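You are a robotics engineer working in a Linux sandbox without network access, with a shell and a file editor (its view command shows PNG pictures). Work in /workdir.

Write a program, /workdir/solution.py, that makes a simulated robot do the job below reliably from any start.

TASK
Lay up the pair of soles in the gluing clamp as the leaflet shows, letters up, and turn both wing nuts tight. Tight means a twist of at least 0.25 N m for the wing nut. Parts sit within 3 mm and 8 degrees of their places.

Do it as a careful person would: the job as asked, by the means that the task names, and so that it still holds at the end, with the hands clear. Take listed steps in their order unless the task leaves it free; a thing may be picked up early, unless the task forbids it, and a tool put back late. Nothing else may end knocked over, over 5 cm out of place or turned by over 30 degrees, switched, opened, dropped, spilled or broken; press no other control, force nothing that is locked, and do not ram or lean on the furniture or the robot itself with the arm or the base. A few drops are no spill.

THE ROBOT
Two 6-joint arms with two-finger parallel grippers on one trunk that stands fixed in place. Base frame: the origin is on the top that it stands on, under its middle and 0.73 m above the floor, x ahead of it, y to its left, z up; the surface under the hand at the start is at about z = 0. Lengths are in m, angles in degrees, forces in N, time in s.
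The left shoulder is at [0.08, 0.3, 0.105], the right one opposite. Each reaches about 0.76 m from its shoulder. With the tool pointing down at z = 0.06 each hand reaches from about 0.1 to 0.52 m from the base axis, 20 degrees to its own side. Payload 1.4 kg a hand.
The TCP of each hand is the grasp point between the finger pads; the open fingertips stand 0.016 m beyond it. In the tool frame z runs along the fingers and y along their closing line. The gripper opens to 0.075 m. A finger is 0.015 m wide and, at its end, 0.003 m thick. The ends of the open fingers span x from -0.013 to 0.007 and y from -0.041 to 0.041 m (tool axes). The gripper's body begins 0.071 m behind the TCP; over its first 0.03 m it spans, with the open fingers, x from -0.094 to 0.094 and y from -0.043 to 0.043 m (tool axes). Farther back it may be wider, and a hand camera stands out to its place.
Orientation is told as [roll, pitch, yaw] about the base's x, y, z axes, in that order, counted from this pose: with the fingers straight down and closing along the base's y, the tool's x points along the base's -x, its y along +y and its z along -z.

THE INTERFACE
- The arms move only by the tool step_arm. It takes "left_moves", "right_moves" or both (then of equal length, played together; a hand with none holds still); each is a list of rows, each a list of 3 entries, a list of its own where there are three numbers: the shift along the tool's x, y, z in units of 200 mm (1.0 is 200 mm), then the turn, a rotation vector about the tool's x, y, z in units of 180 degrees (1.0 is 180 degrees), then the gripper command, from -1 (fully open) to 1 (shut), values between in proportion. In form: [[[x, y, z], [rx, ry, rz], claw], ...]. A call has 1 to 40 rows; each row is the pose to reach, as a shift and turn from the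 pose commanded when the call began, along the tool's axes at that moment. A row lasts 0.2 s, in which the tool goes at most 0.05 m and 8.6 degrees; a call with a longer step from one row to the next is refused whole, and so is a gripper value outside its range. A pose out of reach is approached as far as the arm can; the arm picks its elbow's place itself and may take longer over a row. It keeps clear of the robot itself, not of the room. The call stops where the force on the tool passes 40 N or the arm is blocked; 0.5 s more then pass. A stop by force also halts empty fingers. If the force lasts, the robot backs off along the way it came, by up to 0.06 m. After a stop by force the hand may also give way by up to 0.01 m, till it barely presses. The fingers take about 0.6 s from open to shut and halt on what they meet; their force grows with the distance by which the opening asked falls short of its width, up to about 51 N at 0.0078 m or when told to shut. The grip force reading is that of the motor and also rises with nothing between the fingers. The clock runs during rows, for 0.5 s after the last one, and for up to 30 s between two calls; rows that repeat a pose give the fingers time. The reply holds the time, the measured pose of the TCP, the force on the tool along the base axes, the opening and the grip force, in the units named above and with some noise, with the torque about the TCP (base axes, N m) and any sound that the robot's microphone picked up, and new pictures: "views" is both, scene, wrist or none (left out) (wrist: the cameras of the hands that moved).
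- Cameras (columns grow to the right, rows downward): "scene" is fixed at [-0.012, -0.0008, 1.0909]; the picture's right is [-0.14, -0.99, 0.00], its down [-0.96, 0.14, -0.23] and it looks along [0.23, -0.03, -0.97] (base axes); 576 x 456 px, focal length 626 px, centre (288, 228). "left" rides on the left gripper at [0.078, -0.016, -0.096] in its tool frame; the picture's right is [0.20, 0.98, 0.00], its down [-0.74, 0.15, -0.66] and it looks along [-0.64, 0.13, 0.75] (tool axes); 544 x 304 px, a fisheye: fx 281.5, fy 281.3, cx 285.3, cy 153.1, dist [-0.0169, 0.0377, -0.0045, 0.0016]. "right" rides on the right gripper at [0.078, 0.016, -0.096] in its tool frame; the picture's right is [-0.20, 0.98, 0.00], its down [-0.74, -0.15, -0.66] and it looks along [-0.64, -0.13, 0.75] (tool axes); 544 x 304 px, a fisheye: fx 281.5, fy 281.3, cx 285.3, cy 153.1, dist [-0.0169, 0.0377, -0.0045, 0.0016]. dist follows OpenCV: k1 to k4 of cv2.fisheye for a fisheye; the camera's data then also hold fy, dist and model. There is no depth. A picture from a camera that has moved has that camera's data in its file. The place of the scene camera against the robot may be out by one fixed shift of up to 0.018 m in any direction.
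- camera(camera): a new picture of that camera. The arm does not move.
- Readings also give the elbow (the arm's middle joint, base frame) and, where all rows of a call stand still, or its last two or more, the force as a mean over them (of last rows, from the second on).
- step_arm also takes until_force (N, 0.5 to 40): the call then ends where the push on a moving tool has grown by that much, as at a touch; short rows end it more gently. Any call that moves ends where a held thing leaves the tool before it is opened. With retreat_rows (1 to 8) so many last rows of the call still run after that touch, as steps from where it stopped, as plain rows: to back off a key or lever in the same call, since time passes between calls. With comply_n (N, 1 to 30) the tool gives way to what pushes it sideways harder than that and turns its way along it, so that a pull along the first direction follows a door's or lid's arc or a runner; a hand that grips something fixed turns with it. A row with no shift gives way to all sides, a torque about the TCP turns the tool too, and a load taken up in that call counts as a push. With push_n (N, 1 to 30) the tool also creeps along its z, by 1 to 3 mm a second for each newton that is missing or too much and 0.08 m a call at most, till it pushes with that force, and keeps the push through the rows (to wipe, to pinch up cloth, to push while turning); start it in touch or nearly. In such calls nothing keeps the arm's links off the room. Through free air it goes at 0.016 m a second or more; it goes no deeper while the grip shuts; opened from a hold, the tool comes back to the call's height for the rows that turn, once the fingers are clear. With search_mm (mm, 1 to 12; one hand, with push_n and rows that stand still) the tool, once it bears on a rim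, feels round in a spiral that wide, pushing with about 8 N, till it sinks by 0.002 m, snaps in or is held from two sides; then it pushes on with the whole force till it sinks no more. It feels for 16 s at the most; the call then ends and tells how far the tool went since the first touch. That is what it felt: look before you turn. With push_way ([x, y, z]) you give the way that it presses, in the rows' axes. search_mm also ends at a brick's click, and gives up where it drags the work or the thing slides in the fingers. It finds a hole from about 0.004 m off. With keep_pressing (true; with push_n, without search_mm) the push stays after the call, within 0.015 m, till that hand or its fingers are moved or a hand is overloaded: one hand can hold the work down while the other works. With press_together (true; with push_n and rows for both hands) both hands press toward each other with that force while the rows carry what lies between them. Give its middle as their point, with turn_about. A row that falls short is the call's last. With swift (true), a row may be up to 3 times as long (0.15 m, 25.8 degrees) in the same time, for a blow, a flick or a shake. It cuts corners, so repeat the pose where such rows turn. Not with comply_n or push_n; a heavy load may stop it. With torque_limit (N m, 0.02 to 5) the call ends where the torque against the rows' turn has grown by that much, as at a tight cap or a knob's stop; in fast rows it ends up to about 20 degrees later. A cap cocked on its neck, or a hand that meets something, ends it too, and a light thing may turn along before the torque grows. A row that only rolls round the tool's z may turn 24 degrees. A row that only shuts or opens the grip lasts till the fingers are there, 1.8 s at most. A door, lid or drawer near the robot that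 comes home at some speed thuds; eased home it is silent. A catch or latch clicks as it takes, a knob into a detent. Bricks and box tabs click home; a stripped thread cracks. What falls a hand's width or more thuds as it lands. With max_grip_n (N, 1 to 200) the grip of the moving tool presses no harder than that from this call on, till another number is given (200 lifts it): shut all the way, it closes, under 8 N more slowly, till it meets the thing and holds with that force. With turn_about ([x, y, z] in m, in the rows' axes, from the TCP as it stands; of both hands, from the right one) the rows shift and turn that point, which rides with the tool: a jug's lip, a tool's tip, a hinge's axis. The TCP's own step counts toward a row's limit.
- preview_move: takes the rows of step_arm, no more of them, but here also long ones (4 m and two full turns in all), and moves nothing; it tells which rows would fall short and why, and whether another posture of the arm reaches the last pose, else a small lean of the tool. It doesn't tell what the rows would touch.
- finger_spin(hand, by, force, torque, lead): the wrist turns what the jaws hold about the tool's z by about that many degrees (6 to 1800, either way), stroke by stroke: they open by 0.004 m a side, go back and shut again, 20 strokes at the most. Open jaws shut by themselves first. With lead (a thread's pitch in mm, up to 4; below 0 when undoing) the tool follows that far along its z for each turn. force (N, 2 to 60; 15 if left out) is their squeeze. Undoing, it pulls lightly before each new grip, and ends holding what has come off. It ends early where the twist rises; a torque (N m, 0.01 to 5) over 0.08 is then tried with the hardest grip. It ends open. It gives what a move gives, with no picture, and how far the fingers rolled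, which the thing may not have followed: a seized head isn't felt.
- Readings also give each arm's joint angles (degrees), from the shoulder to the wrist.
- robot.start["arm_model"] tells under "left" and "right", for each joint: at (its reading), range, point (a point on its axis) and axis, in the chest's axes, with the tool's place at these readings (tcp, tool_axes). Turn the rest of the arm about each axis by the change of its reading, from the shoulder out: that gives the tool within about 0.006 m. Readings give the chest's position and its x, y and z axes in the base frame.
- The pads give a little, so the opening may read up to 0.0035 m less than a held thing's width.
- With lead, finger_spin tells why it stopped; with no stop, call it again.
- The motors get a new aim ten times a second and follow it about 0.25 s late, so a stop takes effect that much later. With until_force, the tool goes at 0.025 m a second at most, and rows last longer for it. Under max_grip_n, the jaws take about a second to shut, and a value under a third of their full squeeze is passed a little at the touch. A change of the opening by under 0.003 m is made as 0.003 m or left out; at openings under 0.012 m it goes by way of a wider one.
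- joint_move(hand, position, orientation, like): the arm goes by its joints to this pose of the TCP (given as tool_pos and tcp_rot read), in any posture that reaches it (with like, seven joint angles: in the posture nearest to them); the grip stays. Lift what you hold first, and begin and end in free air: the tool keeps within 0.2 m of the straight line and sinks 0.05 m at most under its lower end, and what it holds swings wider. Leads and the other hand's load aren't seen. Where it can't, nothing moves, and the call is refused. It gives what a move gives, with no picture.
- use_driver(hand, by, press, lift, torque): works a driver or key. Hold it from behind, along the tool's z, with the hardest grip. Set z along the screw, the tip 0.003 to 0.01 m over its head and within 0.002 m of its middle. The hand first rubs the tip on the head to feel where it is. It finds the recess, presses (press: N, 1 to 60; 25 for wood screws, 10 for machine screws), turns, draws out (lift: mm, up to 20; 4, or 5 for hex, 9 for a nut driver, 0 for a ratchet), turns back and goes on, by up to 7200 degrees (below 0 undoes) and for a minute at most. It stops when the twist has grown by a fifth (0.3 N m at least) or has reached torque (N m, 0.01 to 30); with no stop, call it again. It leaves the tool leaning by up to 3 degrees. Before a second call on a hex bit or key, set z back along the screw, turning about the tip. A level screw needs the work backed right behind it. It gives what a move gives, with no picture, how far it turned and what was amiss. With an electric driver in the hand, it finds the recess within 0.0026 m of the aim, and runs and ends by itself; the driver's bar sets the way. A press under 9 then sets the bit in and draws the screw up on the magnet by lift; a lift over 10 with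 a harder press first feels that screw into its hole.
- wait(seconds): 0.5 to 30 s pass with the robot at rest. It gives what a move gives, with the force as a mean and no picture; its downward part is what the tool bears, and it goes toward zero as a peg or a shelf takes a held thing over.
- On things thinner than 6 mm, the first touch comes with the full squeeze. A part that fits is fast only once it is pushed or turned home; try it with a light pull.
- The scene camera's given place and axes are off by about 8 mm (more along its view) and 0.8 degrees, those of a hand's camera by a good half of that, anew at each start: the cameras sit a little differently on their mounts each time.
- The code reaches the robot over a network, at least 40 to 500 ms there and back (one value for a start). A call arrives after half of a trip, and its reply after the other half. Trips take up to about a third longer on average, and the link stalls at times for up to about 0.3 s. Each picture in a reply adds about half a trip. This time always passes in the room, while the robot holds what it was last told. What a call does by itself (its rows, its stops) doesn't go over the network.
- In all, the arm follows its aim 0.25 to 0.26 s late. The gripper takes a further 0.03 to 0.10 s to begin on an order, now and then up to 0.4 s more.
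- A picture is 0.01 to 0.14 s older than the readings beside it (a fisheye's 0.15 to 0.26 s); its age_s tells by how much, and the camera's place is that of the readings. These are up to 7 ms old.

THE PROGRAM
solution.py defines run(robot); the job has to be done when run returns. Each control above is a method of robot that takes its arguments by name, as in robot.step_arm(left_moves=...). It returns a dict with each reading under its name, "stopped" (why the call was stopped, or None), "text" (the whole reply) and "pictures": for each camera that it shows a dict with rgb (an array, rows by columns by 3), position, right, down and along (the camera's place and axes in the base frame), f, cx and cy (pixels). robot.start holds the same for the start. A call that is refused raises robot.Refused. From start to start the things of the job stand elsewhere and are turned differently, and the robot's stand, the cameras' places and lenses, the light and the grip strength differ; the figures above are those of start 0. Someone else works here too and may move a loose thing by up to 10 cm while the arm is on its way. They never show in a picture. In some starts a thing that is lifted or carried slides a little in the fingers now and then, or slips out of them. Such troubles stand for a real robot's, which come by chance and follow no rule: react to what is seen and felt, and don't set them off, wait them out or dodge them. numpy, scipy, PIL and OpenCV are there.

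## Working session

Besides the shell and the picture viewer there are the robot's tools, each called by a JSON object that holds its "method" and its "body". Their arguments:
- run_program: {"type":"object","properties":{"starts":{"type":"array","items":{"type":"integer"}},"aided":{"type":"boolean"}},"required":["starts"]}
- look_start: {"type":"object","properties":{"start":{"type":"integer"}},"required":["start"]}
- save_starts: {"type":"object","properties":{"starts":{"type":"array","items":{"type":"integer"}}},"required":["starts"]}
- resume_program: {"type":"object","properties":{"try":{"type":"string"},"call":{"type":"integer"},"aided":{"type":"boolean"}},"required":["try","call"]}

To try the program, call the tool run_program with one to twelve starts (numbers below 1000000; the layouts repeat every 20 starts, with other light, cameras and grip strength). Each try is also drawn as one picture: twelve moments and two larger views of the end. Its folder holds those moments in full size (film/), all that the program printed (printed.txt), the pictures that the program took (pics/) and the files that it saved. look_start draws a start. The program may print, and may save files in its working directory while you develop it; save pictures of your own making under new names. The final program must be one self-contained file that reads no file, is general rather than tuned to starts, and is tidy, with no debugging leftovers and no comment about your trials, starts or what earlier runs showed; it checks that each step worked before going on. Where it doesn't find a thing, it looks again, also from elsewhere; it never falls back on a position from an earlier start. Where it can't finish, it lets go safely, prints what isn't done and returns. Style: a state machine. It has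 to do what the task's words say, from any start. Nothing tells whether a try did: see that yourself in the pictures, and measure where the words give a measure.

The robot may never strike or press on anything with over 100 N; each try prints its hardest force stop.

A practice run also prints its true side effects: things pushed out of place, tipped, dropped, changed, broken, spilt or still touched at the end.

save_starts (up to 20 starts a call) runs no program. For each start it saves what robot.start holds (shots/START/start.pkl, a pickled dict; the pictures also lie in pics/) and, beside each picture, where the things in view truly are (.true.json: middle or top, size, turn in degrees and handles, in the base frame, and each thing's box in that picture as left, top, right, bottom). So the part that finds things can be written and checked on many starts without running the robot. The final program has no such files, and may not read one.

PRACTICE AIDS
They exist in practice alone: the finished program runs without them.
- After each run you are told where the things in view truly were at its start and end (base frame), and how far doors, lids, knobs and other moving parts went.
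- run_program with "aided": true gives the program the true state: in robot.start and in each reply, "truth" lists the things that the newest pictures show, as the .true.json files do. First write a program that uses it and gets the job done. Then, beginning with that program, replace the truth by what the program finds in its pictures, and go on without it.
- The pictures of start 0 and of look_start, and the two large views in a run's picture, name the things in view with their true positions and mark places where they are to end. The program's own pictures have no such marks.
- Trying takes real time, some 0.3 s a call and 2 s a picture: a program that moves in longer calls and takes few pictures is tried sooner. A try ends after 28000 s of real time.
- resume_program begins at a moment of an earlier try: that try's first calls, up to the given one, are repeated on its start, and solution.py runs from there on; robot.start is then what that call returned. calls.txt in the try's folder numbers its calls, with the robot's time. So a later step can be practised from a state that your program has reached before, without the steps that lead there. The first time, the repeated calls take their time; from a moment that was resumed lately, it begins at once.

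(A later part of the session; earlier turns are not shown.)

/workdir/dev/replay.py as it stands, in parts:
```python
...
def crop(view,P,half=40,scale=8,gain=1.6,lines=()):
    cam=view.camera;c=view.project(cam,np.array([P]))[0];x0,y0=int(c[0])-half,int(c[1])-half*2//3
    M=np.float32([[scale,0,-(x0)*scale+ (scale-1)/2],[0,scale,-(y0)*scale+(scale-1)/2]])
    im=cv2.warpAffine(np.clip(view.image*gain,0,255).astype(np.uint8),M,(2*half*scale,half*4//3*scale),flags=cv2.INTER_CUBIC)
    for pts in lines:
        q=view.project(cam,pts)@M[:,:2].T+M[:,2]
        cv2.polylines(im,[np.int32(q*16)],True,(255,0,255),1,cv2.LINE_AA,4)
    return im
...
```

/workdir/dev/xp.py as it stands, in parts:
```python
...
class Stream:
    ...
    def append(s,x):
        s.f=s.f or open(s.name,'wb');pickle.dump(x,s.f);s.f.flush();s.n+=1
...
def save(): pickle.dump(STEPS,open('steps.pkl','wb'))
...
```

{"method": "run_program", "body": {"starts": [200,201,202,203,205,206,207,208,209,210,211,212]}}

```text
start 200: the program ran to its end; ended at 1873 s after 961 calls; force stops 0; side effects: none; picture: runs/030_start200/film.png
truly, at the start (base frame, m): steel clamp bed middle [0.188, -0.064, 0.049], turned -84.0 degrees; black left outsole middle [0.241, 0.108, 0.021], turned -3.0 degrees; white left midsole middle [0.241, -0.242, 0.022], turned 2.0 degrees; pink left footbed middle [0.241, 0.206, 0.021], turned -2.0 degrees; left wooden pressure pad middle [0.421, 0.248, 0.019], turned -84.0 degrees; black right outsole middle [0.241, -0.435, 0.021], turned 3.0 degrees; white right midsole middle [0.241, 0.307, 0.022], turned -2.0 degrees; pink right footbed middle [0.241, -0.337, 0.021], turned 2.0 degrees; right wooden pressure pad middle [0.43, -0.373, 0.019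], turned -26.0 degrees; red clamp bar middle [0.43, 0.039, 0.015], turned -90.0 degrees; white nylon washer middle [0.381, 0.0, 0.014], turned -99.0 degrees; red clamp bar middle [0.43, -0.171, 0.015], turned -90.0 degrees; white nylon washer middle [0.378, -0.055, 0.014], turned -81.0 degrees; wing nut middle [0.357, 0.109, 0.019], turned -176.0 degrees; wing nut middle [0.371, -0.229, 0.019], turned 96.0 degrees; clamp leaflet middle [0.56, -0.08, 0.133], turned -90.0 degrees
truly, at the end (base frame, m): steel clamp bed middle [0.188, -0.065, 0.049], turned -84.0 degrees; black left outsole middle [0.182, -0.013, 0.022], turned 7.0 degrees; white left midsole middle [0.182, -0.012, 0.031], turned 6.0 degrees; pink left footbed middle [0.183, -0.013, 0.039], turned 7.0 degrees; left wooden pressure pad middle [0.184, -0.012, 0.052], turned 5.0 degrees; black right outsole middle [0.193, -0.115, 0.022], turned 6.0 degrees; white right midsole middle [0.193, -0.116, 0.03], turned 6.0 degrees; pink right footbed middle [0.194, -0.114, 0.039], turned 5.0 degrees; right wooden pressure pad middle [0.193, -0.115, 0.052], turned 6.0 degrees; red clamp bar middle [0.23, -0.06, 0.062], turned -85.0 degrees; white nylon washer middle [0.145, -0.069, 0.071], turned -115.0 degrees; red clamp bar middle [0.147, -0.069, 0.062], turned 96.0 degrees; white nylon washer middle [0.231, -0.06, 0.071], turned 73.0 degrees; wing nut middle [0.23, -0.06, 0.087], turned 146.0 degrees; wing nut middle [0.146, -0.069, 0.087], turned -148.0 degrees; teal work board middle [0.293, -0.066, 0.009], turned -90.0 degrees
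[46] The left outsole slipped out of the fingers
[91] The right outsole slipped out of the fingers
[177] The fingers did not close well on the right midsole
[221] The left footbed slipped out of the fingers
[249] The fingers did not close well on the left footbed
[292] The fingers did not close well on the left footbed
[340] The right footbed slipped out of the fingers
[384] The left pad slipped out of the fingers
[427] The right pad slipped out of the fingers
[474] The bar slipped out of the fingers
[523] The bar slipped out of the fingers
[574] The washer slipped out of the fingers
[623] The washer slipped out of the fingers
[713] The nut slipped out of the fingers
[961] The soles are laid up and both wing nuts are tight

start 201: the program ran to its end; ended at 312 s after 165 calls; force stops 0; side effects: none; picture: runs/030_start201/film.png
truly, at the start (base frame, m): steel clamp bed middle [0.293, -0.116, 0.049], turned -90.0 degrees; black left outsole middle [0.291, 0.058, 0.021], turned -3.0 degrees; white left midsole middle [0.291, -0.292, 0.022], turned 2.0 degrees; pink left footbed middle [0.291, 0.156, 0.021], turned -2.0 degrees; left wooden pressure pad middle [0.454, 0.274, 0.019], turned -63.0 degrees; black right outsole middle [0.291, -0.485, 0.021], turned 3.0 degrees; white right midsole middle [0.291, 0.257, 0.022], turned -2.0 degrees; pink right footbed middle [0.291, -0.387, 0.021], turned 2.0 degrees; right wooden pressure pad middle [0.475, -0.436, 0.019], turned 7.0 degrees; red clamp bar middle [0.48, -0.011, 0.015], turned -90.0 degrees; white nylon washer middle [0.431, -0.081, 0.014], turned -90.0 degrees; red clamp bar middle [0.48, -0.221, 0.015], turned -90.0 degrees; white nylon washer middle [0.392, 0.082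, 0.014], turned 155.0 degrees; wing nut middle [0.431, 0.004, 0.022], turned -90.0 degrees; wing nut middle [0.404, -0.12, 0.018], turned 179.0 degrees; teal work board middle [0.343, -0.116, 0.009], turned -90.0 degrees
truly, at the end (base frame, m): steel clamp bed middle [0.293, -0.116, 0.049], turned -90.0 degrees; black left outsole middle [0.292, -0.064, 0.022], turned 0.0 degrees; white left midsole middle [0.293, -0.065, 0.031], turned 0.0 degrees; pink left footbed middle [0.291, 0.156, 0.021], turned -2.0 degrees; left wooden pressure pad middle [0.454, 0.274, 0.019], turned -63.0 degrees; black right outsole middle [0.292, -0.168, 0.022], turned -1.0 degrees; white right midsole middle [0.413, 0.164, 0.015], turned -66.0 degrees; pink right footbed middle [0.291, -0.387, 0.021], turned 2.0 degrees; right wooden pressure pad middle [0.475, -0.436, 0.019], turned 7.0 degrees; red clamp bar middle [0.48, -0.011, 0.015], turned -90.0 degrees; white nylon washer middle [0.431, -0.081, 0.014], turned -90.0 degrees; red clamp bar middle [0.48, -0.221, 0.015], turned -90.0 degrees; white nylon washer middle [0.392, 0.082, 0.014], turned 155.0 degrees; wing nut middle [0.431, 0.004, 0.022], turned -90.0 degrees; wing nut middle [0.404, -0.12, 0.018], turned 179.0 degrees; teal work board middle [0.343, -0.116, 0.009], turned -90.0 degrees
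[72] The right outsole slipped out of the fingers
[160] No way found to carry the right midsole
[165] Not done: right midsole, left footbed, right footbed, left pad, right pad, toe bar, heel bar, toe washer, heel washer, toe nut, heel nut

start 202: the program ran to its end; ended at 1452 s after 639 calls; force stops 0; side effects: none; picture: runs/030_start202/film.png
truly, at the start (base frame, m): steel clamp bed middle [0.293, -0.116, 0.049], turned -90.0 degrees; black left outsole middle [0.291, 0.058, 0.021], turned -3.0 degrees; white left midsole middle [0.291, -0.292, 0.022], turned 2.0 degrees; pink left footbed middle [0.291, 0.156, 0.021], turned -2.0 degrees; left wooden pressure pad middle [0.452, 0.212, 0.019], turned 90.0 degrees; black right outsole middle [0.291, -0.485, 0.021], turned 3.0 degrees; white right midsole middle [0.291, 0.257, 0.022], turned -2.0 degrees; pink right footbed middle [0.291, -0.387, 0.021], turned 2.0 degrees; right wooden pressure pad middle [0.479, -0.507, 0.019], turned 161.0 degrees; red clamp bar middle [0.48, -0.011, 0.015], turned -90.0 degrees; white nylon washer middle [0.431, -0.081, 0.014], turned -90.0 degrees; red clamp bar middle [0.48, -0.221, 0.015], turned -90.0 degrees; white nylon washer middle [0.431, -0.151, 0.014], turned -90.0 degrees; wing nut middle [0.41, 0.069, 0.019], turned 78.0 degrees; wing nut middle [0.431, -0.236, 0.022], turned -90.0 degrees; teal work board middle [0.343, -0.116, 0.009], turned -90.0 degrees
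truly, at the end (base frame, m): steel clamp bed middle [0.293, -0.116, 0.049], turned -90.0 degrees; black left outsole middle [0.292, -0.064, 0.022], turned 1.0 degrees; white left midsole middle [0.294, -0.065, 0.031], turned 1.0 degrees; pink left footbed middle [0.294, -0.066, 0.04], turned 1.0 degrees; left wooden pressure pad middle [0.293, -0.064, 0.052], turned 0.0 degrees; black right outsole middle [0.293, -0.168, 0.022], turned -1.0 degrees; white right midsole middle [0.293, -0.168, 0.031], turned -1.0 degrees; pink right footbed middle [0.293, -0.167, 0.04], turned 0.0 degrees; right wooden pressure pad middle [0.328, -0.226, 0.025], turned -1.0 degrees; red clamp bar middle [0.48, -0.011, 0.015], turned -90.0 degrees; white nylon washer middle [0.431, -0.081, 0.014], turned -90.0 degrees; red clamp bar middle [0.48, -0.221, 0.015], turned -90.0 degrees; white nylon washer middle [0.431, -0.151, 0.014], turned -90.0 degrees; wing nut middle [0.409, 0.067, 0.018], turned 77.0 degrees; wing nut middle [0.431, -0.236, 0.022], turned -90.0 degrees; teal work board middle [0.343, -0.116, 0.009], turned -90.0 degrees
[74] The right outsole slipped out of the fingers
[119] The left midsole slipped out of the fingers
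[187] The right midsole slipped out of the fingers
[258] The right footbed slipped out of the fingers
[306] The left pad slipped out of the fingers
[352] The right pad slipped out of the fingers
[388] The right pad slipped out of the fingers
[399] No way found to carry the right pad
[433] No way found to carry the right pad
[467] No way found to carry the right pad
[501] No way found to carry the right pad
[535] No way found to carry the right pad
[569] No way found to carry the right pad
[603] No way found to carry the right pad
[637] No way found to carry the right pad
[639] Not done: right pad, toe bar, heel bar, toe washer, heel washer, toe nut, heel nut

start 203: the program ran to its end; ended at 2190 s after 1056 calls; force stops 0; side effects: none; picture: runs/030_start203/film.png
truly, at the start (base frame, m): steel clamp bed middle [0.243, -0.066, 0.049], turned -90.0 degrees; black left outsole middle [0.241, 0.108, 0.021], turned -3.0 degrees; white left midsole middle [0.241, -0.242, 0.022], turned 2.0 degrees; pink left footbed middle [0.241, 0.206, 0.021], turned -2.0 degrees; left wooden pressure pad middle [0.416, 0.287, 0.019], turned 143.0 degrees; black right outsole middle [0.241, -0.435, 0.021], turned 3.0 degrees; white right midsole middle [0.241, 0.307, 0.022], turned -2.0 degrees; pink right footbed middle [0.241, -0.337, 0.021], turned 2.0 degrees; right wooden pressure pad middle [0.414, -0.393, 0.019], turned -45.0 degrees; red clamp bar middle [0.43, 0.039, 0.015], turned -90.0 degrees; white nylon washer middle [0.381, -0.031, 0.014], turned -90.0 degrees; red clamp bar middle [0.43, -0.171, 0.015], turned -90.0 degrees; white nylon washer middle [0.381, -0.101, 0.014], turned -90.0 degrees; wing nut middle [0.352, 0.145,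 0.019], turned 70.0 degrees; wing nut middle [0.365, -0.156, 0.019], turned 113.0 degrees; clamp leaflet middle [0.56, -0.08, 0.133], turned -90.0 degrees
truly, at the end (base frame, m): steel clamp bed middle [0.243, -0.067, 0.049], turned -90.0 degrees; black left outsole middle [0.243, -0.014, 0.022], turned 1.0 degrees; white left midsole middle [0.242, -0.014, 0.031], turned 1.0 degrees; pink left footbed middle [0.243, -0.015, 0.04], turned 1.0 degrees; left wooden pressure pad middle [0.244, -0.014, 0.052], turned 0.0 degrees; black right outsole middle [0.242, -0.119, 0.022], turned -1.0 degrees; white right midsole middle [0.244, -0.117, 0.031], turned -1.0 degrees; pink right footbed middle [0.243, -0.117, 0.04], turned -1.0 degrees; right wooden pressure pad middle [0.244, -0.118, 0.052], turned 0.0 degrees; red clamp bar middle [0.201, -0.067, 0.063], turned 90.0 degrees; white nylon washer middle [0.201, -0.066, 0.072], turned 23.0 degrees; red clamp bar middle [0.285, -0.066, 0.062], turned -90.0 degrees; white nylon washer middle [0.285, -0.067, 0.071], turned -77.0 degrees; wing nut middle [0.285, -0.067, 0.087], turned -44.0 degrees; wing nut middle [0.38, -0.12, 0.017], turned 124.0 degrees; teal work board middle [0.293, -0.066, 0.009], turned -90.0 degrees
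[74] The right outsole slipped out of the fingers
[119] The left midsole slipped out of the fingers
[150] The left midsole did not go down into its place
[227] The left footbed slipped out of the fingers
[271] The right footbed slipped out of the fingers
[315] The left pad slipped out of the fingers
[362] The right pad slipped out of the fingers
[401] The right pad slipped out of the fingers
[447] The bar slipped out of the fingers
[522] The bar slipped out of the fingers
[589] The washer slipped out of the fingers
[639] The washer slipped out of the fingers
[687] The nut slipped out of the fingers
[698] No way found to carry the nut
[846] No way found to carry the nut
[882] No way found to carry the nut
[916] No way found to carry the nut
[950] No way found to carry the nut
[986] No way found to carry the nut
[1020] No way found to carry the nut
[1054] No way found to carry the nut
[1056] Not done: heel nut

start 205: the program ran to its end; ended at 1056 s after 422 calls; force stops 0; side effects: none; picture: runs/030_start205/film.png
truly, at the start (base frame, m): steel clamp bed middle [0.293, -0.116, 0.049], turned -90.0 degrees; black left outsole middle [0.291, 0.058, 0.021], turned -3.0 degrees; white left midsole middle [0.291, -0.292, 0.022], turned 2.0 degrees; pink left footbed middle [0.291, 0.156, 0.021], turned -2.0 degrees; left wooden pressure pad middle [0.475, 0.233, 0.019], turned 27.0 degrees; black right outsole middle [0.291, -0.485, 0.021], turned 3.0 degrees; white right midsole middle [0.291, 0.257, 0.022], turned -2.0 degrees; pink right footbed middle [0.291, -0.387, 0.021], turned 2.0 degrees; right wooden pressure pad middle [0.487, -0.453, 0.019], turned -167.0 degrees; red clamp bar middle [0.48, -0.011, 0.015], turned -90.0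 degrees; white nylon washer middle [0.415, -0.327, 0.014], turned -47.0 degrees; red clamp bar middle [0.48, -0.221, 0.015], turned -90.0 degrees; white nylon washer middle [0.419, 0.099, 0.014], turned -97.0 degrees; wing nut middle [0.431, 0.004, 0.022], turned -90.0 degrees; wing nut middle [0.412, -0.276, 0.019], turned 147.0 degrees; teal work board middle [0.343, -0.116, 0.009], turned -90.0 degrees
truly, at the end (base frame, m): steel clamp bed middle [0.293, -0.116, 0.049], turned -90.0 degrees; black left outsole middle [0.292, -0.064, 0.022], turned 0.0 degrees; white left midsole middle [0.292, -0.065, 0.031], turned 0.0 degrees; pink left footbed middle [0.298, -0.007, 0.023], turned 7.0 degrees; left wooden pressure pad middle [0.475, 0.233, 0.019], turned 27.0 degrees; black right outsole middle [0.292, -0.168, 0.022], turned -1.0 degrees; white right midsole middle [0.293, -0.167, 0.031], turned 0.0 degrees; pink right footbed middle [0.291, -0.387, 0.021], turned 2.0 degrees; right wooden pressure pad middle [0.487, -0.453, 0.019], turned -167.0 degrees; red clamp bar middle [0.48, -0.011, 0.015], turned -90.0 degrees; white nylon washer middle [0.415, -0.327, 0.014], turned -47.0 degrees; red clamp bar middle [0.48, -0.221, 0.015], turned -90.0 degrees; white nylon washer middle [0.419, 0.099, 0.014], turned -97.0 degrees; wing nut middle [0.431, 0.004, 0.022], turned -90.0 degrees; wing nut middle [0.41, -0.275, 0.018], turned 147.0 degrees; teal work board middle [0.343, -0.116, 0.009], turned -90.0 degrees
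[172] The left footbed slipped out of the fingers
[183] No way found to carry the left footbed
[216] No way found to carry the left footbed
[250] No way found to carry the left footbed
[284] No way found to carry the left footbed
[318] No way found to carry the left footbed
[352] No way found to carry the left footbed
[386] No way found to carry the left footbed
[420] No way found to carry the left footbed
[422] Not done: left footbed, right footbed, left pad, right pad, toe bar, heel bar, toe washer, heel washer, toe nut, heel nut

start 206: the program ran to its end; ended at 1933 s after 820 calls; force stops 0; side effects: none; picture: runs/030_start206/film.png
truly, at the start (base frame, m): steel clamp bed middle [0.243, -0.066, 0.049], turned -90.0 degrees; black left outsole middle [0.241, 0.108, 0.021], turned -3.0 degrees; white left midsole middle [0.241, -0.242, 0.022], turned 2.0 degrees; pink left footbed middle [0.241, 0.206, 0.021], turned -2.0 degrees; left wooden pressure pad middle [0.415, 0.291, 0.019], turned -110.0 degrees; black right outsole middle [0.241, -0.435, 0.021], turned 3.0 degrees; white right midsole middle [0.241, 0.307, 0.022], turned -2.0 degrees; pink right footbed middle [0.241, -0.337, 0.021], turned 2.0 degrees; right wooden pressure pad middle [0.389, -0.426, 0.019], turned -90.0 degrees; red clamp bar middle [0.43, 0.039, 0.015], turned -90.0 degrees; white nylon washer middle [0.374, 0.124, 0.014], turned -145.0 degrees; red clamp bar middle [0.43, -0.171, 0.015], turned -90.0 degrees; white nylon washer middle [0.366, -0.282, 0.014], turned 88.0 degrees; wing nut middle [0.381, 0.054, 0.022], turned -90.0 degrees; wing nut middle [0.374, -0.231, 0.019], turned 88.0 degrees; clamp leaflet middle [0.56, -0.08, 0.133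], turned -90.0 degrees
truly, at the end (base frame, m): steel clamp bed middle [0.243, -0.066, 0.049], turned -90.0 degrees; black left outsole middle [0.243, -0.014, 0.022], turned 1.0 degrees; white left midsole middle [0.242, -0.013, 0.031], turned 1.0 degrees; pink left footbed middle [0.243, -0.015, 0.04], turned 1.0 degrees; left wooden pressure pad middle [0.243, -0.014, 0.052], turned 0.0 degrees; black right outsole middle [0.242, -0.118, 0.022], turned -1.0 degrees; white right midsole middle [0.243, -0.117, 0.031], turned 0.0 degrees; pink right footbed middle [0.242, -0.117, 0.04], turned 1.0 degrees; right wooden pressure pad middle [0.244, -0.118, 0.052], turned 0.0 degrees; red clamp bar middle [0.285, -0.065, 0.063], turned -89.0 degrees; white nylon washer middle [0.284, -0.065, 0.072], turned 12.0 degrees; red clamp bar middle [0.201, -0.067, 0.063], turned -89.0 degrees; white nylon washer middle [0.201, -0.065, 0.072], turned -149.0 degrees; wing nut middle [0.319, -0.032, 0.072], turned -49.0 degrees; wing nut middle [0.374, -0.229, 0.018], turned 88.0 degrees; teal work board middle [0.293, -0.066, 0.009], turned -90.0 degrees
[46] The left outsole slipped out of the fingers
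[218] The right footbed slipped out of the fingers
[267] The left pad slipped out of the fingers
[357] The bar slipped out of the fingers
[475] The washer slipped out of the fingers
[545] The nut slipped out of the fingers
[552] No way found to carry the nut
[586] The nut was not found; looking again
[620] The nut was not found; looking again
[654] The nut was not found; looking again
[785] No way found to carry the nut
[818] No way found to carry the nut
[820] Not done: toe nut, heel nut

start 207: the program ran to its end; ended at 1214 s after 521 calls; force stops 0; side effects: none; picture: runs/030_start207/film.png
truly, at the start (base frame, m): steel clamp bed middle [0.293, -0.116, 0.049], turned -90.0 degrees; black left outsole middle [0.291, 0.058, 0.021], turned -3.0 degrees; white left midsole middle [0.291, -0.292, 0.022], turned 2.0 degrees; pink left footbed middle [0.291, 0.156, 0.021], turned -2.0 degrees; left wooden pressure pad middle [0.469, 0.253, 0.019], turned 112.0 degrees; black right outsole middle [0.291, -0.485, 0.021], turned 3.0 degrees; white right midsole middle [0.291, 0.257, 0.022], turned -2.0 degrees; pink right footbed middle [0.291, -0.387, 0.021], turned 2.0 degrees; right wooden pressure pad middle [0.47, -0.487, 0.019], turned 105.0 degrees; red clamp bar middle [0.48, -0.011, 0.015], turned -90.0 degrees; white nylon washer middle [0.422, -0.038, 0.014], turned -74.0 degrees; red clamp bar middle [0.48, -0.221, 0.015], turned -90.0 degrees; white nylon washer middle [0.431, -0.151, 0.014], turned -90.0 degrees; wing nut middle [0.418, 0.053, 0.019], turned -74.0 degrees; wing nut middle [0.431, -0.236, 0.022], turned -90.0 degrees; teal work board middle [0.343, -0.116, 0.009], turned -90.0 degrees
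truly, at the end (base frame, m): steel clamp bed middle [0.293, -0.116, 0.049], turned -90.0 degrees; black left outsole middle [0.293, -0.064, 0.022], turned 1.0 degrees; white left midsole middle [0.293, -0.065, 0.031], turned 1.0 degrees; pink left footbed middle [0.291, 0.156, 0.021], turned -2.0 degrees; left wooden pressure pad middle [0.469, 0.253, 0.019], turned 112.0 degrees; black right outsole middle [0.292, -0.168, 0.022], turned -1.0 degrees; white right midsole middle [0.29, -0.049, 0.057], turned 8.0 degrees; pink right footbed middle [0.291, -0.387, 0.021], turned 2.0 degrees; right wooden pressure pad middle [0.47, -0.487, 0.019], turned 105.0 degrees; red clamp bar middle [0.48, -0.011, 0.015], turned -90.0 degrees; white nylon washer middle [0.422, -0.038, 0.014], turned -74.0 degrees; red clamp bar middle [0.48, -0.221, 0.015], turned -90.0 degrees; white nylon washer middle [0.431, -0.151, 0.014], turned -90.0 degrees; wing nut middle [0.418, 0.055, 0.018], turned -74.0 degrees; wing nut middle [0.431, -0.236, 0.022], turned -90.0 degrees; teal work board middle [0.343, -0.116, 0.009], turned -90.0 degrees
[74] The right outsole slipped out of the fingers
[119] The left midsole slipped out of the fingers
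[183] The right midsole slipped out of the fingers
[313] The right midsole was not found; looking again
[347] The right midsole was not found; looking again
[390] The fingers did not close well on the right midsole
[421] The fingers did not close well on the right midsole
[521] Not done: right midsole, left footbed, right footbed, left pad, right pad, toe bar, heel bar, toe washer, heel washer, toe nut, heel nut

start 208: the program ran to its end; ended at 1231 s after 502 calls; force stops 0; side effects: none; picture: runs/030_start208/film.png
truly, at the start (base frame, m): steel clamp bed middle [0.293, -0.116, 0.049], turned -90.0 degrees; black left outsole middle [0.291, 0.058, 0.021], turned -3.0 degrees; white left midsole middle [0.291, -0.292, 0.022], turned 2.0 degrees; pink left footbed middle [0.291, 0.156, 0.021], turned -2.0 degrees; left wooden pressure pad middle [0.452, 0.212, 0.019], turned 90.0 degrees; black right outsole middle [0.291, -0.485, 0.021], turned 3.0 degrees; white right midsole middle [0.291, 0.257, 0.022], turned -2.0 degrees; pink right footbed middle [0.291, -0.387, 0.021], turned 2.0 degrees; right wooden pressure pad middle [0.455, -0.466, 0.019], turned -101.0 degrees; red clamp bar middle [0.48, -0.011, 0.015], turned -90.0 degrees; white nylon washer middle [0.417, -0.049, 0.014], turned 40.0 degrees; red clamp bar middle [0.48, -0.221, 0.015], turned -90.0 degrees; white nylon washer middle [0.409, -0.115, 0.014], turned 83.0 degrees; wing nut middle [0.431, 0.004, 0.022], turned -90.0 degrees; wing nut middle [0.421, -0.281, 0.019], turned -50.0 degrees; teal work board middle [0.343, -0.116, 0.009], turned -90.0 degrees
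truly, at the end (base frame, m): steel clamp bed middle [0.293, -0.116, 0.049], turned -90.0 degrees; black left outsole middle [0.292, -0.064, 0.022], turned 1.0 degrees; white left midsole middle [0.284, -0.078, 0.053], turned 21.0 degrees; pink left footbed middle [0.291, 0.156, 0.021], turned -2.0 degrees; left wooden pressure pad middle [0.452, 0.212, 0.019], turned 90.0 degrees; black right outsole middle [0.292, -0.168, 0.022], turned -1.0 degrees; white right midsole middle [0.291, 0.257, 0.022], turned -2.0 degrees; pink right footbed middle [0.291, -0.387, 0.021], turned 2.0 degrees; right wooden pressure pad middle [0.455, -0.466, 0.019], turned -101.0 degrees; red clamp bar middle [0.48, -0.011, 0.015], turned -90.0 degrees; white nylon washer middle [0.417, -0.049, 0.014], turned 40.0 degrees; red clamp bar middle [0.48, -0.221, 0.015], turned -90.0 degrees; white nylon washer middle [0.409, -0.115, 0.014], turned 83.0 degrees; wing nut middle [0.431, 0.004, 0.022], turned -90.0 degrees; wing nut middle [0.42, -0.279, 0.018], turned -50.0 degrees; teal work board middle [0.343, -0.116, 0.009], turned -90.0 degrees
[46] The left outsole slipped out of the fingers
[92] The right outsole slipped out of the fingers
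[137] The left midsole slipped out of the fingers
[202] The fingers did not close well on the left midsole
[300] The left midsole was not found; looking again
[502] Not done: left midsole, right midsole, left footbed, right footbed, left pad, right pad, toe bar, heel bar, toe washer, heel washer, toe nut, heel nut

start 209: the program ran to its end; ended at 1578 s after 799 calls; force stops 0; side effects: none; picture: runs/030_start209/film.png
truly, at the start (base frame, m): steel clamp bed middle [0.254, -0.082, 0.049], turned 2.0 degrees; black left outsole middle [0.291, 0.058, 0.021], turned -3.0 degrees; white left midsole middle [0.291, -0.292, 0.022], turned 2.0 degrees; pink left footbed middle [0.291, 0.156, 0.021], turned -2.0 degrees; left wooden pressure pad middle [0.476, 0.233, 0.019], turned 164.0 degrees; black right outsole middle [0.291, -0.485, 0.021], turned 3.0 degrees; white right midsole middle [0.291, 0.257, 0.022], turned -2.0 degrees; pink right footbed middle [0.291, -0.387, 0.021], turned 2.0 degrees; right wooden pressure pad middle [0.492, -0.479, 0.019], turned 179.0 degrees; red clamp bar middle [0.48, -0.011, 0.015], turned -90.0 degrees; white nylon washer middle [0.431, -0.081, 0.014], turned -90.0 degrees; red clamp bar middle [0.48, -0.221, 0.015], turned -90.0 degrees; white nylon washer middle [0.431, -0.151, 0.014], turned -90.0 degrees; wing nut middle [0.431, 0.004, 0.022], turned -90.0 degrees; wing nut middle [0.431, -0.236, 0.022], turned -90.0 degrees; teal work board middle [0.343, -0.116, 0.009], turned -90.0 degrees
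truly, at the end (base frame, m): steel clamp bed middle [0.254, -0.082, 0.049], turned 2.0 degrees; black left outsole middle [0.202, -0.085, 0.022], turned 92.0 degrees; white left midsole middle [0.202, -0.084, 0.031], turned 92.0 degrees; pink left footbed middle [0.203, -0.084, 0.04], turned 91.0 degrees; left wooden pressure pad middle [0.202, -0.082, 0.052], turned 91.0 degrees; black right outsole middle [0.305, -0.08, 0.022], turned 91.0 degrees; white right midsole middle [0.305, -0.079, 0.031], turned 92.0 degrees; pink right footbed middle [0.306, -0.079, 0.04], turned 92.0 degrees; right wooden pressure pad middle [0.306, -0.08, 0.052], turned 92.0 degrees; red clamp bar middle [0.253, -0.04, 0.063], turned -179.0 degrees; white nylon washer middle [0.247, -0.087, 0.022], turned 120.0 degrees; red clamp bar middle [0.255, -0.123, 0.063], turned -178.0 degrees; white nylon washer middle [0.431, -0.151, 0.014], turned -90.0 degrees; wing nut middle [0.431, 0.004, 0.022], turned -90.0 degrees; wing nut middle [0.431, -0.236, 0.022], turned -90.0 degrees; teal work board middle [0.343, -0.116, 0.009], turned -90.0 degrees
[45] The left outsole slipped out of the fingers
[203] The right midsole lies out of place
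[241] The left footbed slipped out of the fingers
[288] The right footbed slipped out of the fingers
[332] The left pad slipped out of the fingers
[393] The right pad slipped out of the fingers
[476] The bar slipped out of the fingers
[527] The washer slipped out of the fingers
[538] No way found to carry the washer
[572] The washer was not found; looking again
[615] The fingers did not close well on the washer
[659] The washer was not found; looking again
[693] The washer was not found; looking again
[763] The washer was not found; looking again
[797] The washer was not found; looking again
[799] Not done: toe washer, heel washer, toe nut, heel nut

start 210: the program ran to its end; ended at 1138 s after 497 calls; force stops 0; side effects: none; picture: runs/030_start210/film.png
truly, at the start (base frame, m): steel clamp bed middle [0.293, -0.116, 0.049], turned -90.0 degrees; black left outsole middle [0.291, 0.058, 0.021], turned -3.0 degrees; white left midsole middle [0.291, -0.292, 0.022], turned 2.0 degrees; pink left footbed middle [0.291, 0.156, 0.021], turned -2.0 degrees; left wooden pressure pad middle [0.475, 0.246, 0.019], turned 33.0 degrees; black right outsole middle [0.291, -0.485, 0.021], turned 3.0 degrees; white right midsole middle [0.291, 0.257, 0.022], turned -2.0 degrees; pink right footbed middle [0.291, -0.387, 0.021], turned 2.0 degrees; right wooden pressure pad middle [0.452, -0.444, 0.019], turned -90.0 degrees; red clamp bar middle [0.48, -0.011, 0.015], turned -90.0 degrees; white nylon washer middle [0.431, -0.081, 0.014], turned -90.0 degrees; red clamp bar middle [0.48, -0.221, 0.015], turned -90.0 degrees; white nylon washer middle [0.431, -0.151, 0.014], turned -90.0 degrees; wing nut middle [0.399, 0.067, 0.019], turned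 -107.0 degrees; wing nut middle [0.413, -0.261, 0.019], turned -166.0 degrees; teal work board middle [0.343, -0.116, 0.009], turned -90.0 degrees
truly, at the end (base frame, m): steel clamp bed middle [0.293, -0.116, 0.049], turned -90.0 degrees; black left outsole middle [0.292, -0.064, 0.022], turned 0.0 degrees; white left midsole middle [0.292, -0.064, 0.031], turned 0.0 degrees; pink left footbed middle [0.293, -0.065, 0.04], turned 0.0 degrees; left wooden pressure pad middle [0.293, -0.064, 0.052], turned 0.0 degrees; black right outsole middle [0.292, -0.168, 0.022], turned -1.0 degrees; white right midsole middle [0.292, -0.167, 0.031], turned 0.0 degrees; pink right footbed middle [0.293, -0.167, 0.04], turned 0.0 degrees; right wooden pressure pad middle [0.313, -0.228, 0.025], turned -7.0 degrees; red clamp bar middle [0.48, -0.011, 0.015], turned -90.0 degrees; white nylon washer middle [0.431, -0.081, 0.014], turned -90.0 degrees; red clamp bar middle [0.48, -0.221, 0.015], turned -90.0 degrees; white nylon washer middle [0.431, -0.151, 0.014], turned -90.0 degrees; wing nut middle [0.398, 0.065, 0.018], turned -107.0 degrees; wing nut middle [0.411, -0.256, 0.017], turned -162.0 degrees; teal work board middle [0.343, -0.116, 0.009], turned -90.0 degrees
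[45] The left outsole slipped out of the fingers
[250] The right pad slipped out of the fingers
[257] No way found to carry the right pad
[291] No way found to carry the right pad
[325] No way found to carry the right pad
[359] No way found to carry the right pad
[393] No way found to carry the right pad
[427] No way found to carry the right pad
[461] No way found to carry the right pad
[495] No way found to carry the right pad
[497] Not done: right pad, toe bar, heel bar, toe washer, heel washer, toe nut, heel nut

start 211: the program ran to its end; ended at 2423 s after 1149 calls; force stops 0; side effects: none; picture: runs/030_start211/film.png
truly, at the start (base frame, m): steel clamp bed middle [0.293, -0.116, 0.049], turned -90.0 degrees; black left outsole middle [0.291, 0.058, 0.021], turned -3.0 degrees; white left midsole middle [0.291, -0.292, 0.022], turned 2.0 degrees; pink left footbed middle [0.291, 0.156, 0.021], turned -2.0 degrees; left wooden pressure pad middle [0.485, 0.249, 0.019], turned -49.0 degrees; black right outsole middle [0.291, -0.485, 0.021], turned 3.0 degrees; white right midsole middle [0.291, 0.257, 0.022], turned -2.0 degrees; pink right footbed middle [0.291, -0.387, 0.021], turned 2.0 degrees; right wooden pressure pad middle [0.464, -0.424, 0.019], turned -35.0 degrees; red clamp bar middle [0.48, -0.011, 0.015], turned -90.0 degrees; white nylon washer middle [0.395, 0.077, 0.014], turned 74.0 degrees; red clamp bar middle [0.48, -0.221, 0.015], turned -90.0 degrees; white nylon washer middle [0.396, -0.295, 0.014], turned -10.0 degrees; wing nut middle [0.431, 0.004, 0.022], turned -90.0 degrees; wing nut middle [0.415, -0.199, 0.019], turned 47.0 degrees; teal work board middle [0.343, -0.116, 0.009], turned -90.0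 degrees
truly, at the end (base frame, m): steel clamp bed middle [0.293, -0.117, 0.049], turned -90.0 degrees; black left outsole middle [0.292, -0.065, 0.022], turned 0.0 degrees; white left midsole middle [0.292, -0.065, 0.031], turned 0.0 degrees; pink left footbed middle [0.293, -0.066, 0.04], turned 0.0 degrees; left wooden pressure pad middle [0.293, -0.064, 0.052], turned 0.0 degrees; black right outsole middle [0.292, -0.168, 0.022], turned 0.0 degrees; white right midsole middle [0.292, -0.168, 0.031], turned 0.0 degrees; pink right footbed middle [0.292, -0.167, 0.039], turned 0.0 degrees; right wooden pressure pad middle [0.293, -0.167, 0.052], turned 0.0 degrees; red clamp bar middle [0.251, -0.116, 0.062], turned -90.0 degrees; white nylon washer middle [0.251, -0.116, 0.071], turned 52.0 degrees; red clamp bar middle [0.335, -0.116, 0.062], turned -90.0 degrees; white nylon washer middle [0.334, -0.117, 0.071], turned 103.0 degrees; wing nut middle [0.251, -0.117, 0.087], turned 161.0 degrees; wing nut middle [0.335, -0.117, 0.087], turned -40.0 degrees; teal work board middle [0.343, -0.116, 0.009], turned -90.0 degrees
[72] The right outsole slipped out of the fingers
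[224] The right footbed slipped out of the fingers
[297] The right pad slipped out of the fingers
[315] The fingers did not close well on the right pad
[333] The fingers did not close well on the right pad
[377] The fingers did not close well on the right pad
[395] The fingers did not close well on the right pad
[414] The fingers did not close well on the right pad
[470] The fingers did not close well on the right pad
[525] The fingers did not close well on the right pad
[556] The fingers did not close well on the right pad
[600] The fingers did not close well on the right pad
[700] The bar slipped out of the fingers
[786] The washer slipped out of the fingers
[1059] The nut did not go down into its place
[1149] The soles are laid up and both wing nuts are tight

start 212: the program ran to its end; ended at 2045 s after 904 calls; force stops 1, the hardest at 58 N; side effects: none; picture: runs/030_start212/film.png
truly, at the start (base frame, m): steel clamp bed middle [0.293, -0.166, 0.049], turned -90.0 degrees; black left outsole middle [0.291, 0.008, 0.021], turned -3.0 degrees; white left midsole middle [0.291, -0.342, 0.022], turned 2.0 degrees; pink left footbed middle [0.291, 0.106, 0.021], turned -2.0 degrees; left wooden pressure pad middle [0.473, 0.161, 0.019], turned -152.0 degrees; black right outsole middle [0.291, -0.535, 0.021], turned 3.0 degrees; white right midsole middle [0.291, 0.207, 0.022], turned -2.0 degrees; pink right footbed middle [0.291, -0.437, 0.021], turned 2.0 degrees; right wooden pressure pad middle [0.458, -0.481, 0.019], turned 44.0 degrees; red clamp bar middle [0.48, -0.061, 0.015], turned -90.0 degrees; white nylon washer middle [0.394, -0.362, 0.014], turned 139.0 degrees; red clamp bar middle [0.48, -0.271, 0.015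], turned -90.0 degrees; white nylon washer middle [0.431, -0.201, 0.014], turned -90.0 degrees; wing nut middle [0.422, 0.034, 0.019], turned 70.0 degrees; wing nut middle [0.431, -0.286, 0.022], turned -90.0 degrees; teal work board middle [0.343, -0.166, 0.009], turned -90.0 degrees
truly, at the end (base frame, m): steel clamp bed middle [0.293, -0.166, 0.049], turned -90.0 degrees; black left outsole middle [0.292, -0.113, 0.022], turned 1.0 degrees; white left midsole middle [0.293, -0.114, 0.031], turned 0.0 degrees; pink left footbed middle [0.294, -0.114, 0.04], turned -1.0 degrees; left wooden pressure pad middle [0.294, -0.115, 0.052], turned 0.0 degrees; black right outsole middle [0.293, -0.218, 0.022], turned -1.0 degrees; white right midsole middle [0.294, -0.217, 0.031], turned 0.0 degrees; pink right footbed middle [0.294, -0.217, 0.04], turned 0.0 degrees; right wooden pressure pad middle [0.293, -0.218, 0.052], turned 0.0 degrees; red clamp bar middle [0.335, -0.166, 0.063], turned -90.0 degrees; white nylon washer middle [0.251, -0.165, 0.072], turned 24.0 degrees; red clamp bar middle [0.251, -0.165, 0.063], turned -90.0 degrees; white nylon washer middle [0.334, -0.166, 0.072], turned -103.0 degrees; wing nut middle [0.421, 0.032, 0.018], turned 70.0 degrees; wing nut middle [0.328, -0.199, 0.079], turned 51.0 degrees; teal work board middle [0.343, -0.166, 0.009], turned -90.0 degrees
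[45] The left outsole slipped out of the fingers
[63] The fingers did not close well on the left outsole
[114] The right outsole slipped out of the fingers
[205] The right midsole slipped out of the fingers
[274] The left footbed slipped out of the fingers
[321] The right footbed slipped out of the fingers
[336] The right footbed slipped out of the fingers
[385] The left pad slipped out of the fingers
[452] The bar slipped out of the fingers
[476] No way found to carry the bar
[539] No way found to carry the bar
[585] The bar slipped out of the fingers
[659] The washer slipped out of the fingers
[708] The nut slipped out of the fingers
[753] No way found to carry the nut
[787] No way found to carry the nut
[821] No way found to carry the nut
[857] No way found to carry the nut
[904] Not done: toe nut, heel nut
```

```bash
cd /workdir; grep -c DROP runs/030_*/trace.txt; show(){ echo "== $1"; awk -F'[][]' -v a=$2 -v b=$3 '$2>=a && $2<=b' runs/$1/trace.txt | grep -v "fit bed" | cut -c1-170; echo; }; show 030_start201 138 165; show 030_start202 385 400;  show 030_start205 170 185; show 030_start210 248 258; grep -B6 -A6 "STOP.*force" runs/030_start212/trace.txt | cut -c1-220
```

```text
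runs/030_start200/trace.txt:10
runs/030_start201/trace.txt:1
runs/030_start202/trace.txt:6
runs/030_start203/trace.txt:11
runs/030_start205/trace.txt:1
runs/030_start206/trace.txt:6
runs/030_start207/trace.txt:3
runs/030_start208/trace.txt:3
runs/030_start209/trace.txt:7
runs/030_start210/trace.txt:2
runs/030_start211/trace.txt:5
runs/030_start212/trace.txt:10
== 030_start201
[142]  fit right midsole q0.41 n44 d0.0mm 0.0deg (302.3 251.6 36.4 | yaw -2.9 tilt 0.1)
[142]  fit right midsole q0.79 n43 d3.0mm 5.7deg (303.7 249.0 37.3 | yaw -8.5 tilt 0.7)
[142] grip width 45.1 inhand (-33.0 -3.0 18.4 | yaw 1.0 tilt 30.6)
[142] carry -> plan
[142] leg left relay grasp (-33.0 -3.0 18.4 | yaw 1.0 tilt 30.6) to (424.7 161.3 9.4 | yaw -60.8 tilt 0.1)
[144]  fit right midsole q0.76 n33 d0.4mm 0.3deg (427.9 161.7 30.0 | yaw -61.2 tilt 0.8)
[146]  fit right midsole q0.71 n38 d0.1mm 0.1deg (424.7 162.0 21.7 | yaw -60.8 tilt 0.1)
[146]  fit right midsole q0.70 n40 d0.3mm 0.2deg (424.7 162.2 21.8 | yaw -60.7 tilt 0.2)
[151] set_down -> plan
[151] leg left final grasp (-32.0 -2.4 18.9 | yaw -4.8 tilt 30.0) to (299.7 -174.4 26.7 | yaw -1.0 tilt 0.1)
[153]  fit right midsole q1.00 n50 d2.1mm 0.3deg (426.4 162.2 9.7 | yaw -60.6 tilt 0.2)
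[155]  fit right midsole q0.87 n71 d1.1mm 0.2deg (426.8 161.6 9.6 | yaw -60.7 tilt 0.3)
[160]  fit right midsole q0.46 n37 d2.2mm 3.4deg (426.7 159.2 30.2 | yaw -64.2 tilt 0.3)
[160]  fit right midsole q0.67 n36 d2.7mm 4.8deg (425.6 158.3 29.9 | yaw -65.5 tilt 0.5)
[160] grip width 44.9 inhand (-33.9 -3.5 17.5 | yaw -0.0 tilt 29.8)
[160] carry -> plan
[160] ## No way found to carry the right midsole
[160] plan -> give_up
[163] give_up -> finish
[165] ## Not done: right midsole, left footbed, right footbed, left pad, right pad, toe bar, heel bar, toe washer, heel washer, toe nut, heel nut
[165] finish -> None
[165] wall 484s clock 311.8 cpu 47

== 030_start202
[386]  fit right pad q0.79 n81 d1.2mm 0.7deg (441.9 -424.3 25.8 | yaw 90.7 tilt 1.0)
[386] grip width 54.2 inhand (-24.3 -2.0 20.5 | yaw -2.5 tilt 0.9)
[388] DROP right pad at bed [  23. -106.   80.]
[388] carry -> dropped
[388] ## The right pad slipped out of the fingers
[390] dropped -> search
[399]    cand right pad q0.85 (334.1 -224.9 17.3 | yaw -0.3 tilt 14.1)
[399]    cand right pad q0.78 (334.2 -225.0 17.7 | yaw -0.3 tilt 11.8)
[399]    cand right pad q0.96 (334.3 -224.4 17.1 | yaw -0.5 tilt 10.7)
[399]    cand right pad q0.84 (334.1 -225.1 17.5 | yaw -0.3 tilt 13.9)
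[399]    cand right pad q0.78 (334.2 -225.0 17.7 | yaw -0.3 tilt 11.8)
[399]    cand right pad q0.96 (334.3 -224.4 17.2 | yaw -0.5 tilt 10.7)
[399]    cand right pad q0.83 (334.1 -225.3 17.5 | yaw -0.3 tilt 12.8)
[399]    cand right pad q0.77 (334.2 -225.1 17.6 | yaw -0.3 tilt 11.4)
[399]    cand right pad q0.96 (334.3 -224.5 17.1 | yaw -0.5 tilt 10.6)
[399]    cand right pad q0.87 (334.0 -224.6 17.0 | yaw -0.5 tilt 15.1)
[399]    cand right pad q0.78 (334.2 -224.9 17.7 | yaw -0.3 tilt 12.1)
[399]    cand right pad q0.96 (334.3 -224.4 17.2 | yaw -0.6 tilt 10.8)
[399]    cand right pad q0.85 (334.2 -226.3 18.4 | yaw 0.1 tilt 9.8)
[399]    cand right pad q0.72 (334.2 -225.2 17.6 | yaw -0.3 tilt 10.7)
[399]    cand right pad q0.96 (334.3 -224.5 17.1 | yaw -0.5 tilt 10.6)
[399] search -> plan
[399] ## No way found to carry the right pad
[399] plan -> survey

== 030_start205
[170]  fit left footbed q0.95 n43 d1.1mm 1.7deg (289.5 150.3 34.2 | yaw -4.1 tilt 1.1)
[170] grip width 46.0 inhand (-24.2 2.0 19.5 | yaw 6.0 tilt 1.0)
[172] DROP left footbed at bed [  1. 113.  90.]
[172] carry -> dropped
[172] ## The left footbed slipped out of the fingers
[174] dropped -> search
[179]    cand left footbed q0.61 (295.3 -16.0 18.5 | yaw 4.4 tilt 0.1)
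[179]    cand left footbed q0.67 (290.7 -12.2 27.6 | yaw 4.2 tilt 0.0)
[179]    cand left footbed q0.59 (283.0 -12.6 36.2 | yaw 6.4 tilt 0.0)
[179]    cand left footbed q0.58 (297.5 -13.9 18.5 | yaw 5.4 tilt 0.0)
[179]    cand left footbed q0.61 (297.1 -13.0 18.6 | yaw 4.3 tilt 0.0)
[179]    cand left footbed q0.62 (295.3 -15.9 18.4 | yaw 4.6 tilt 0.1)
[179]    cand left footbed q0.56 (295.5 -15.8 18.4 | yaw 5.0 tilt 0.0)
[179]    cand left footbed q0.68 (294.8 -13.7 18.7 | yaw 6.1 tilt 0.0)
[179]    cand left footbed q0.59 (297.8 -14.1 18.5 | yaw 5.2 tilt 0.0)
[183]    cand left footbed q0.68 (295.4 -13.7 19.0 | yaw 5.6 tilt 0.1)
[183]    cand left footbed q0.60 (294.4 -16.0 18.9 | yaw 5.2 tilt 0.1)
[183]    cand left footbed q0.57 (291.0 -12.0 27.4 | yaw 4.5 tilt 0.1)
[183]    cand left footbed q0.66 (295.4 -13.7 19.0 | yaw 5.6 tilt 0.1)
[183]    cand left footbed q0.66 (295.2 -13.7 19.0 | yaw 5.7 tilt 0.1)
[183]    cand left footbed q0.56 (293.1 -10.1 27.6 | yaw 5.7 tilt 0.0)
[183]    cand left footbed q0.56 (291.0 -11.9 27.3 | yaw 4.7 tilt 0.1)
[183]    cand left footbed q0.66 (295.3 -13.7 19.0 | yaw 5.7 tilt 0.1)
[183]    cand left footbed q0.57 (294.6 -16.0 18.9 | yaw 5.2 tilt 0.1)
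[183]    cand left footbed q0.68 (295.4 -13.7 19.0 | yaw 5.6 tilt 0.1)
[183]    cand left footbed q0.59 (294.6 -16.0 18.9 | yaw 5.2 tilt 0.1)
[183]    cand left footbed q0.66 (295.7 -13.8 19.0 | yaw 5.5 tilt 0.1)
[183]    cand left footbed q0.66 (295.5 -13.7 19.0 | yaw 5.6 tilt 0.1)
[183]    cand left footbed q0.94 (294.1 -14.2 19.7 | yaw 6.4 tilt 18.7)
[183]    cand left footbed q0.85 (293.7 -14.0 19.7 | yaw 6.5 tilt 16.3)
[183]    cand left footbed q0.88 (293.9 -14.4 19.7 | yaw 6.3 tilt 16.4)
[183] search -> plan
[183] ## No way found to carry the left footbed
[183] plan -> survey

== 030_start210
[248]  fit right pad q0.82 n71 d1.0mm 0.5deg (458.0 -442.0 26.0 | yaw -90.3 tilt 0.5)
[248] grip width 54.6 inhand (-23.7 -2.4 19.9 | yaw -1.5 tilt 0.5)
[250] DROP right pad at bed [  37. -116.   87.]
[250] carry -> dropped
[250] ## The right pad slipped out of the fingers
[252] dropped -> search
[257]    cand right pad q0.75 (317.7 -228.5 18.6 | yaw -7.9 tilt 0.0)
[257] search -> plan
[257] ## No way found to carry the right pad
[257] plan -> survey

[575]  fit bed q0.72 n211 d2.2mm 0.4deg
[575]  fit bar q0.67 n85 d1.0mm 1.4deg (410.0 -210.6 16.3 | yaw -92.8 tilt 38.0)
[575]  fit bar q0.67 n85 d1.0mm 1.4deg (410.0 -210.6 16.2 | yaw -92.8 tilt 37.9)
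[577]  fit bed q0.75 n107 d1.1mm 0.2deg
[577]  fit bar q0.55 n62 d0.2mm 0.3deg (410.0 -210.3 16.3 | yaw -92.6 tilt 38.2)
[577]  fit bar q0.55 n62 d0.2mm 0.3deg (410.0 -210.3 16.3 | yaw -92.6 tilt 38.2)
[581] STOP stopped in row 1 (right hand): the force on the tool passed its limit at 58 N (the readings are from after the stop); the commanded pose is now the measured one
[583]  fit bar q0.60 n40 d1.2mm 1.3deg (407.1 -211.3 29.0 | yaw -92.5 tilt 37.1)
[583]  fit bar q0.59 n41 d1.6mm 1.4deg (406.9 -211.0 29.4 | yaw -92.5 tilt 37.2)
[583] grip width 19.5 inhand (43.3 0.2 21.8 | yaw -0.8 tilt 29.3)
[585] DROP bar at bed [133. -45.  40.]
[585] carry -> dropped
[585] ## The bar slipped out of the fingers
```

```bash
cd /workdir; python3 -c "
from PIL import Image
import glob,numpy as np
ims=[]
for s in (202,203,205,206,207,208,209,210,212):
    f=sorted(glob.glob('runs/030_start%d/film/*.png'%s))[-1];im=Image.open(f).convert('RGB');w,h=im.size
    ims.append(np.array(im.crop((w//2-130,h//2-100,w//2+110,h//2+90)).resize((540,428),Image.LANCZOS)))
Image.fromarray(np.vstack([np.hstack(ims[i:i+3]) for i in (0,3,6)])).save('tmp/a.png')
"
```

```text
(no output)
```

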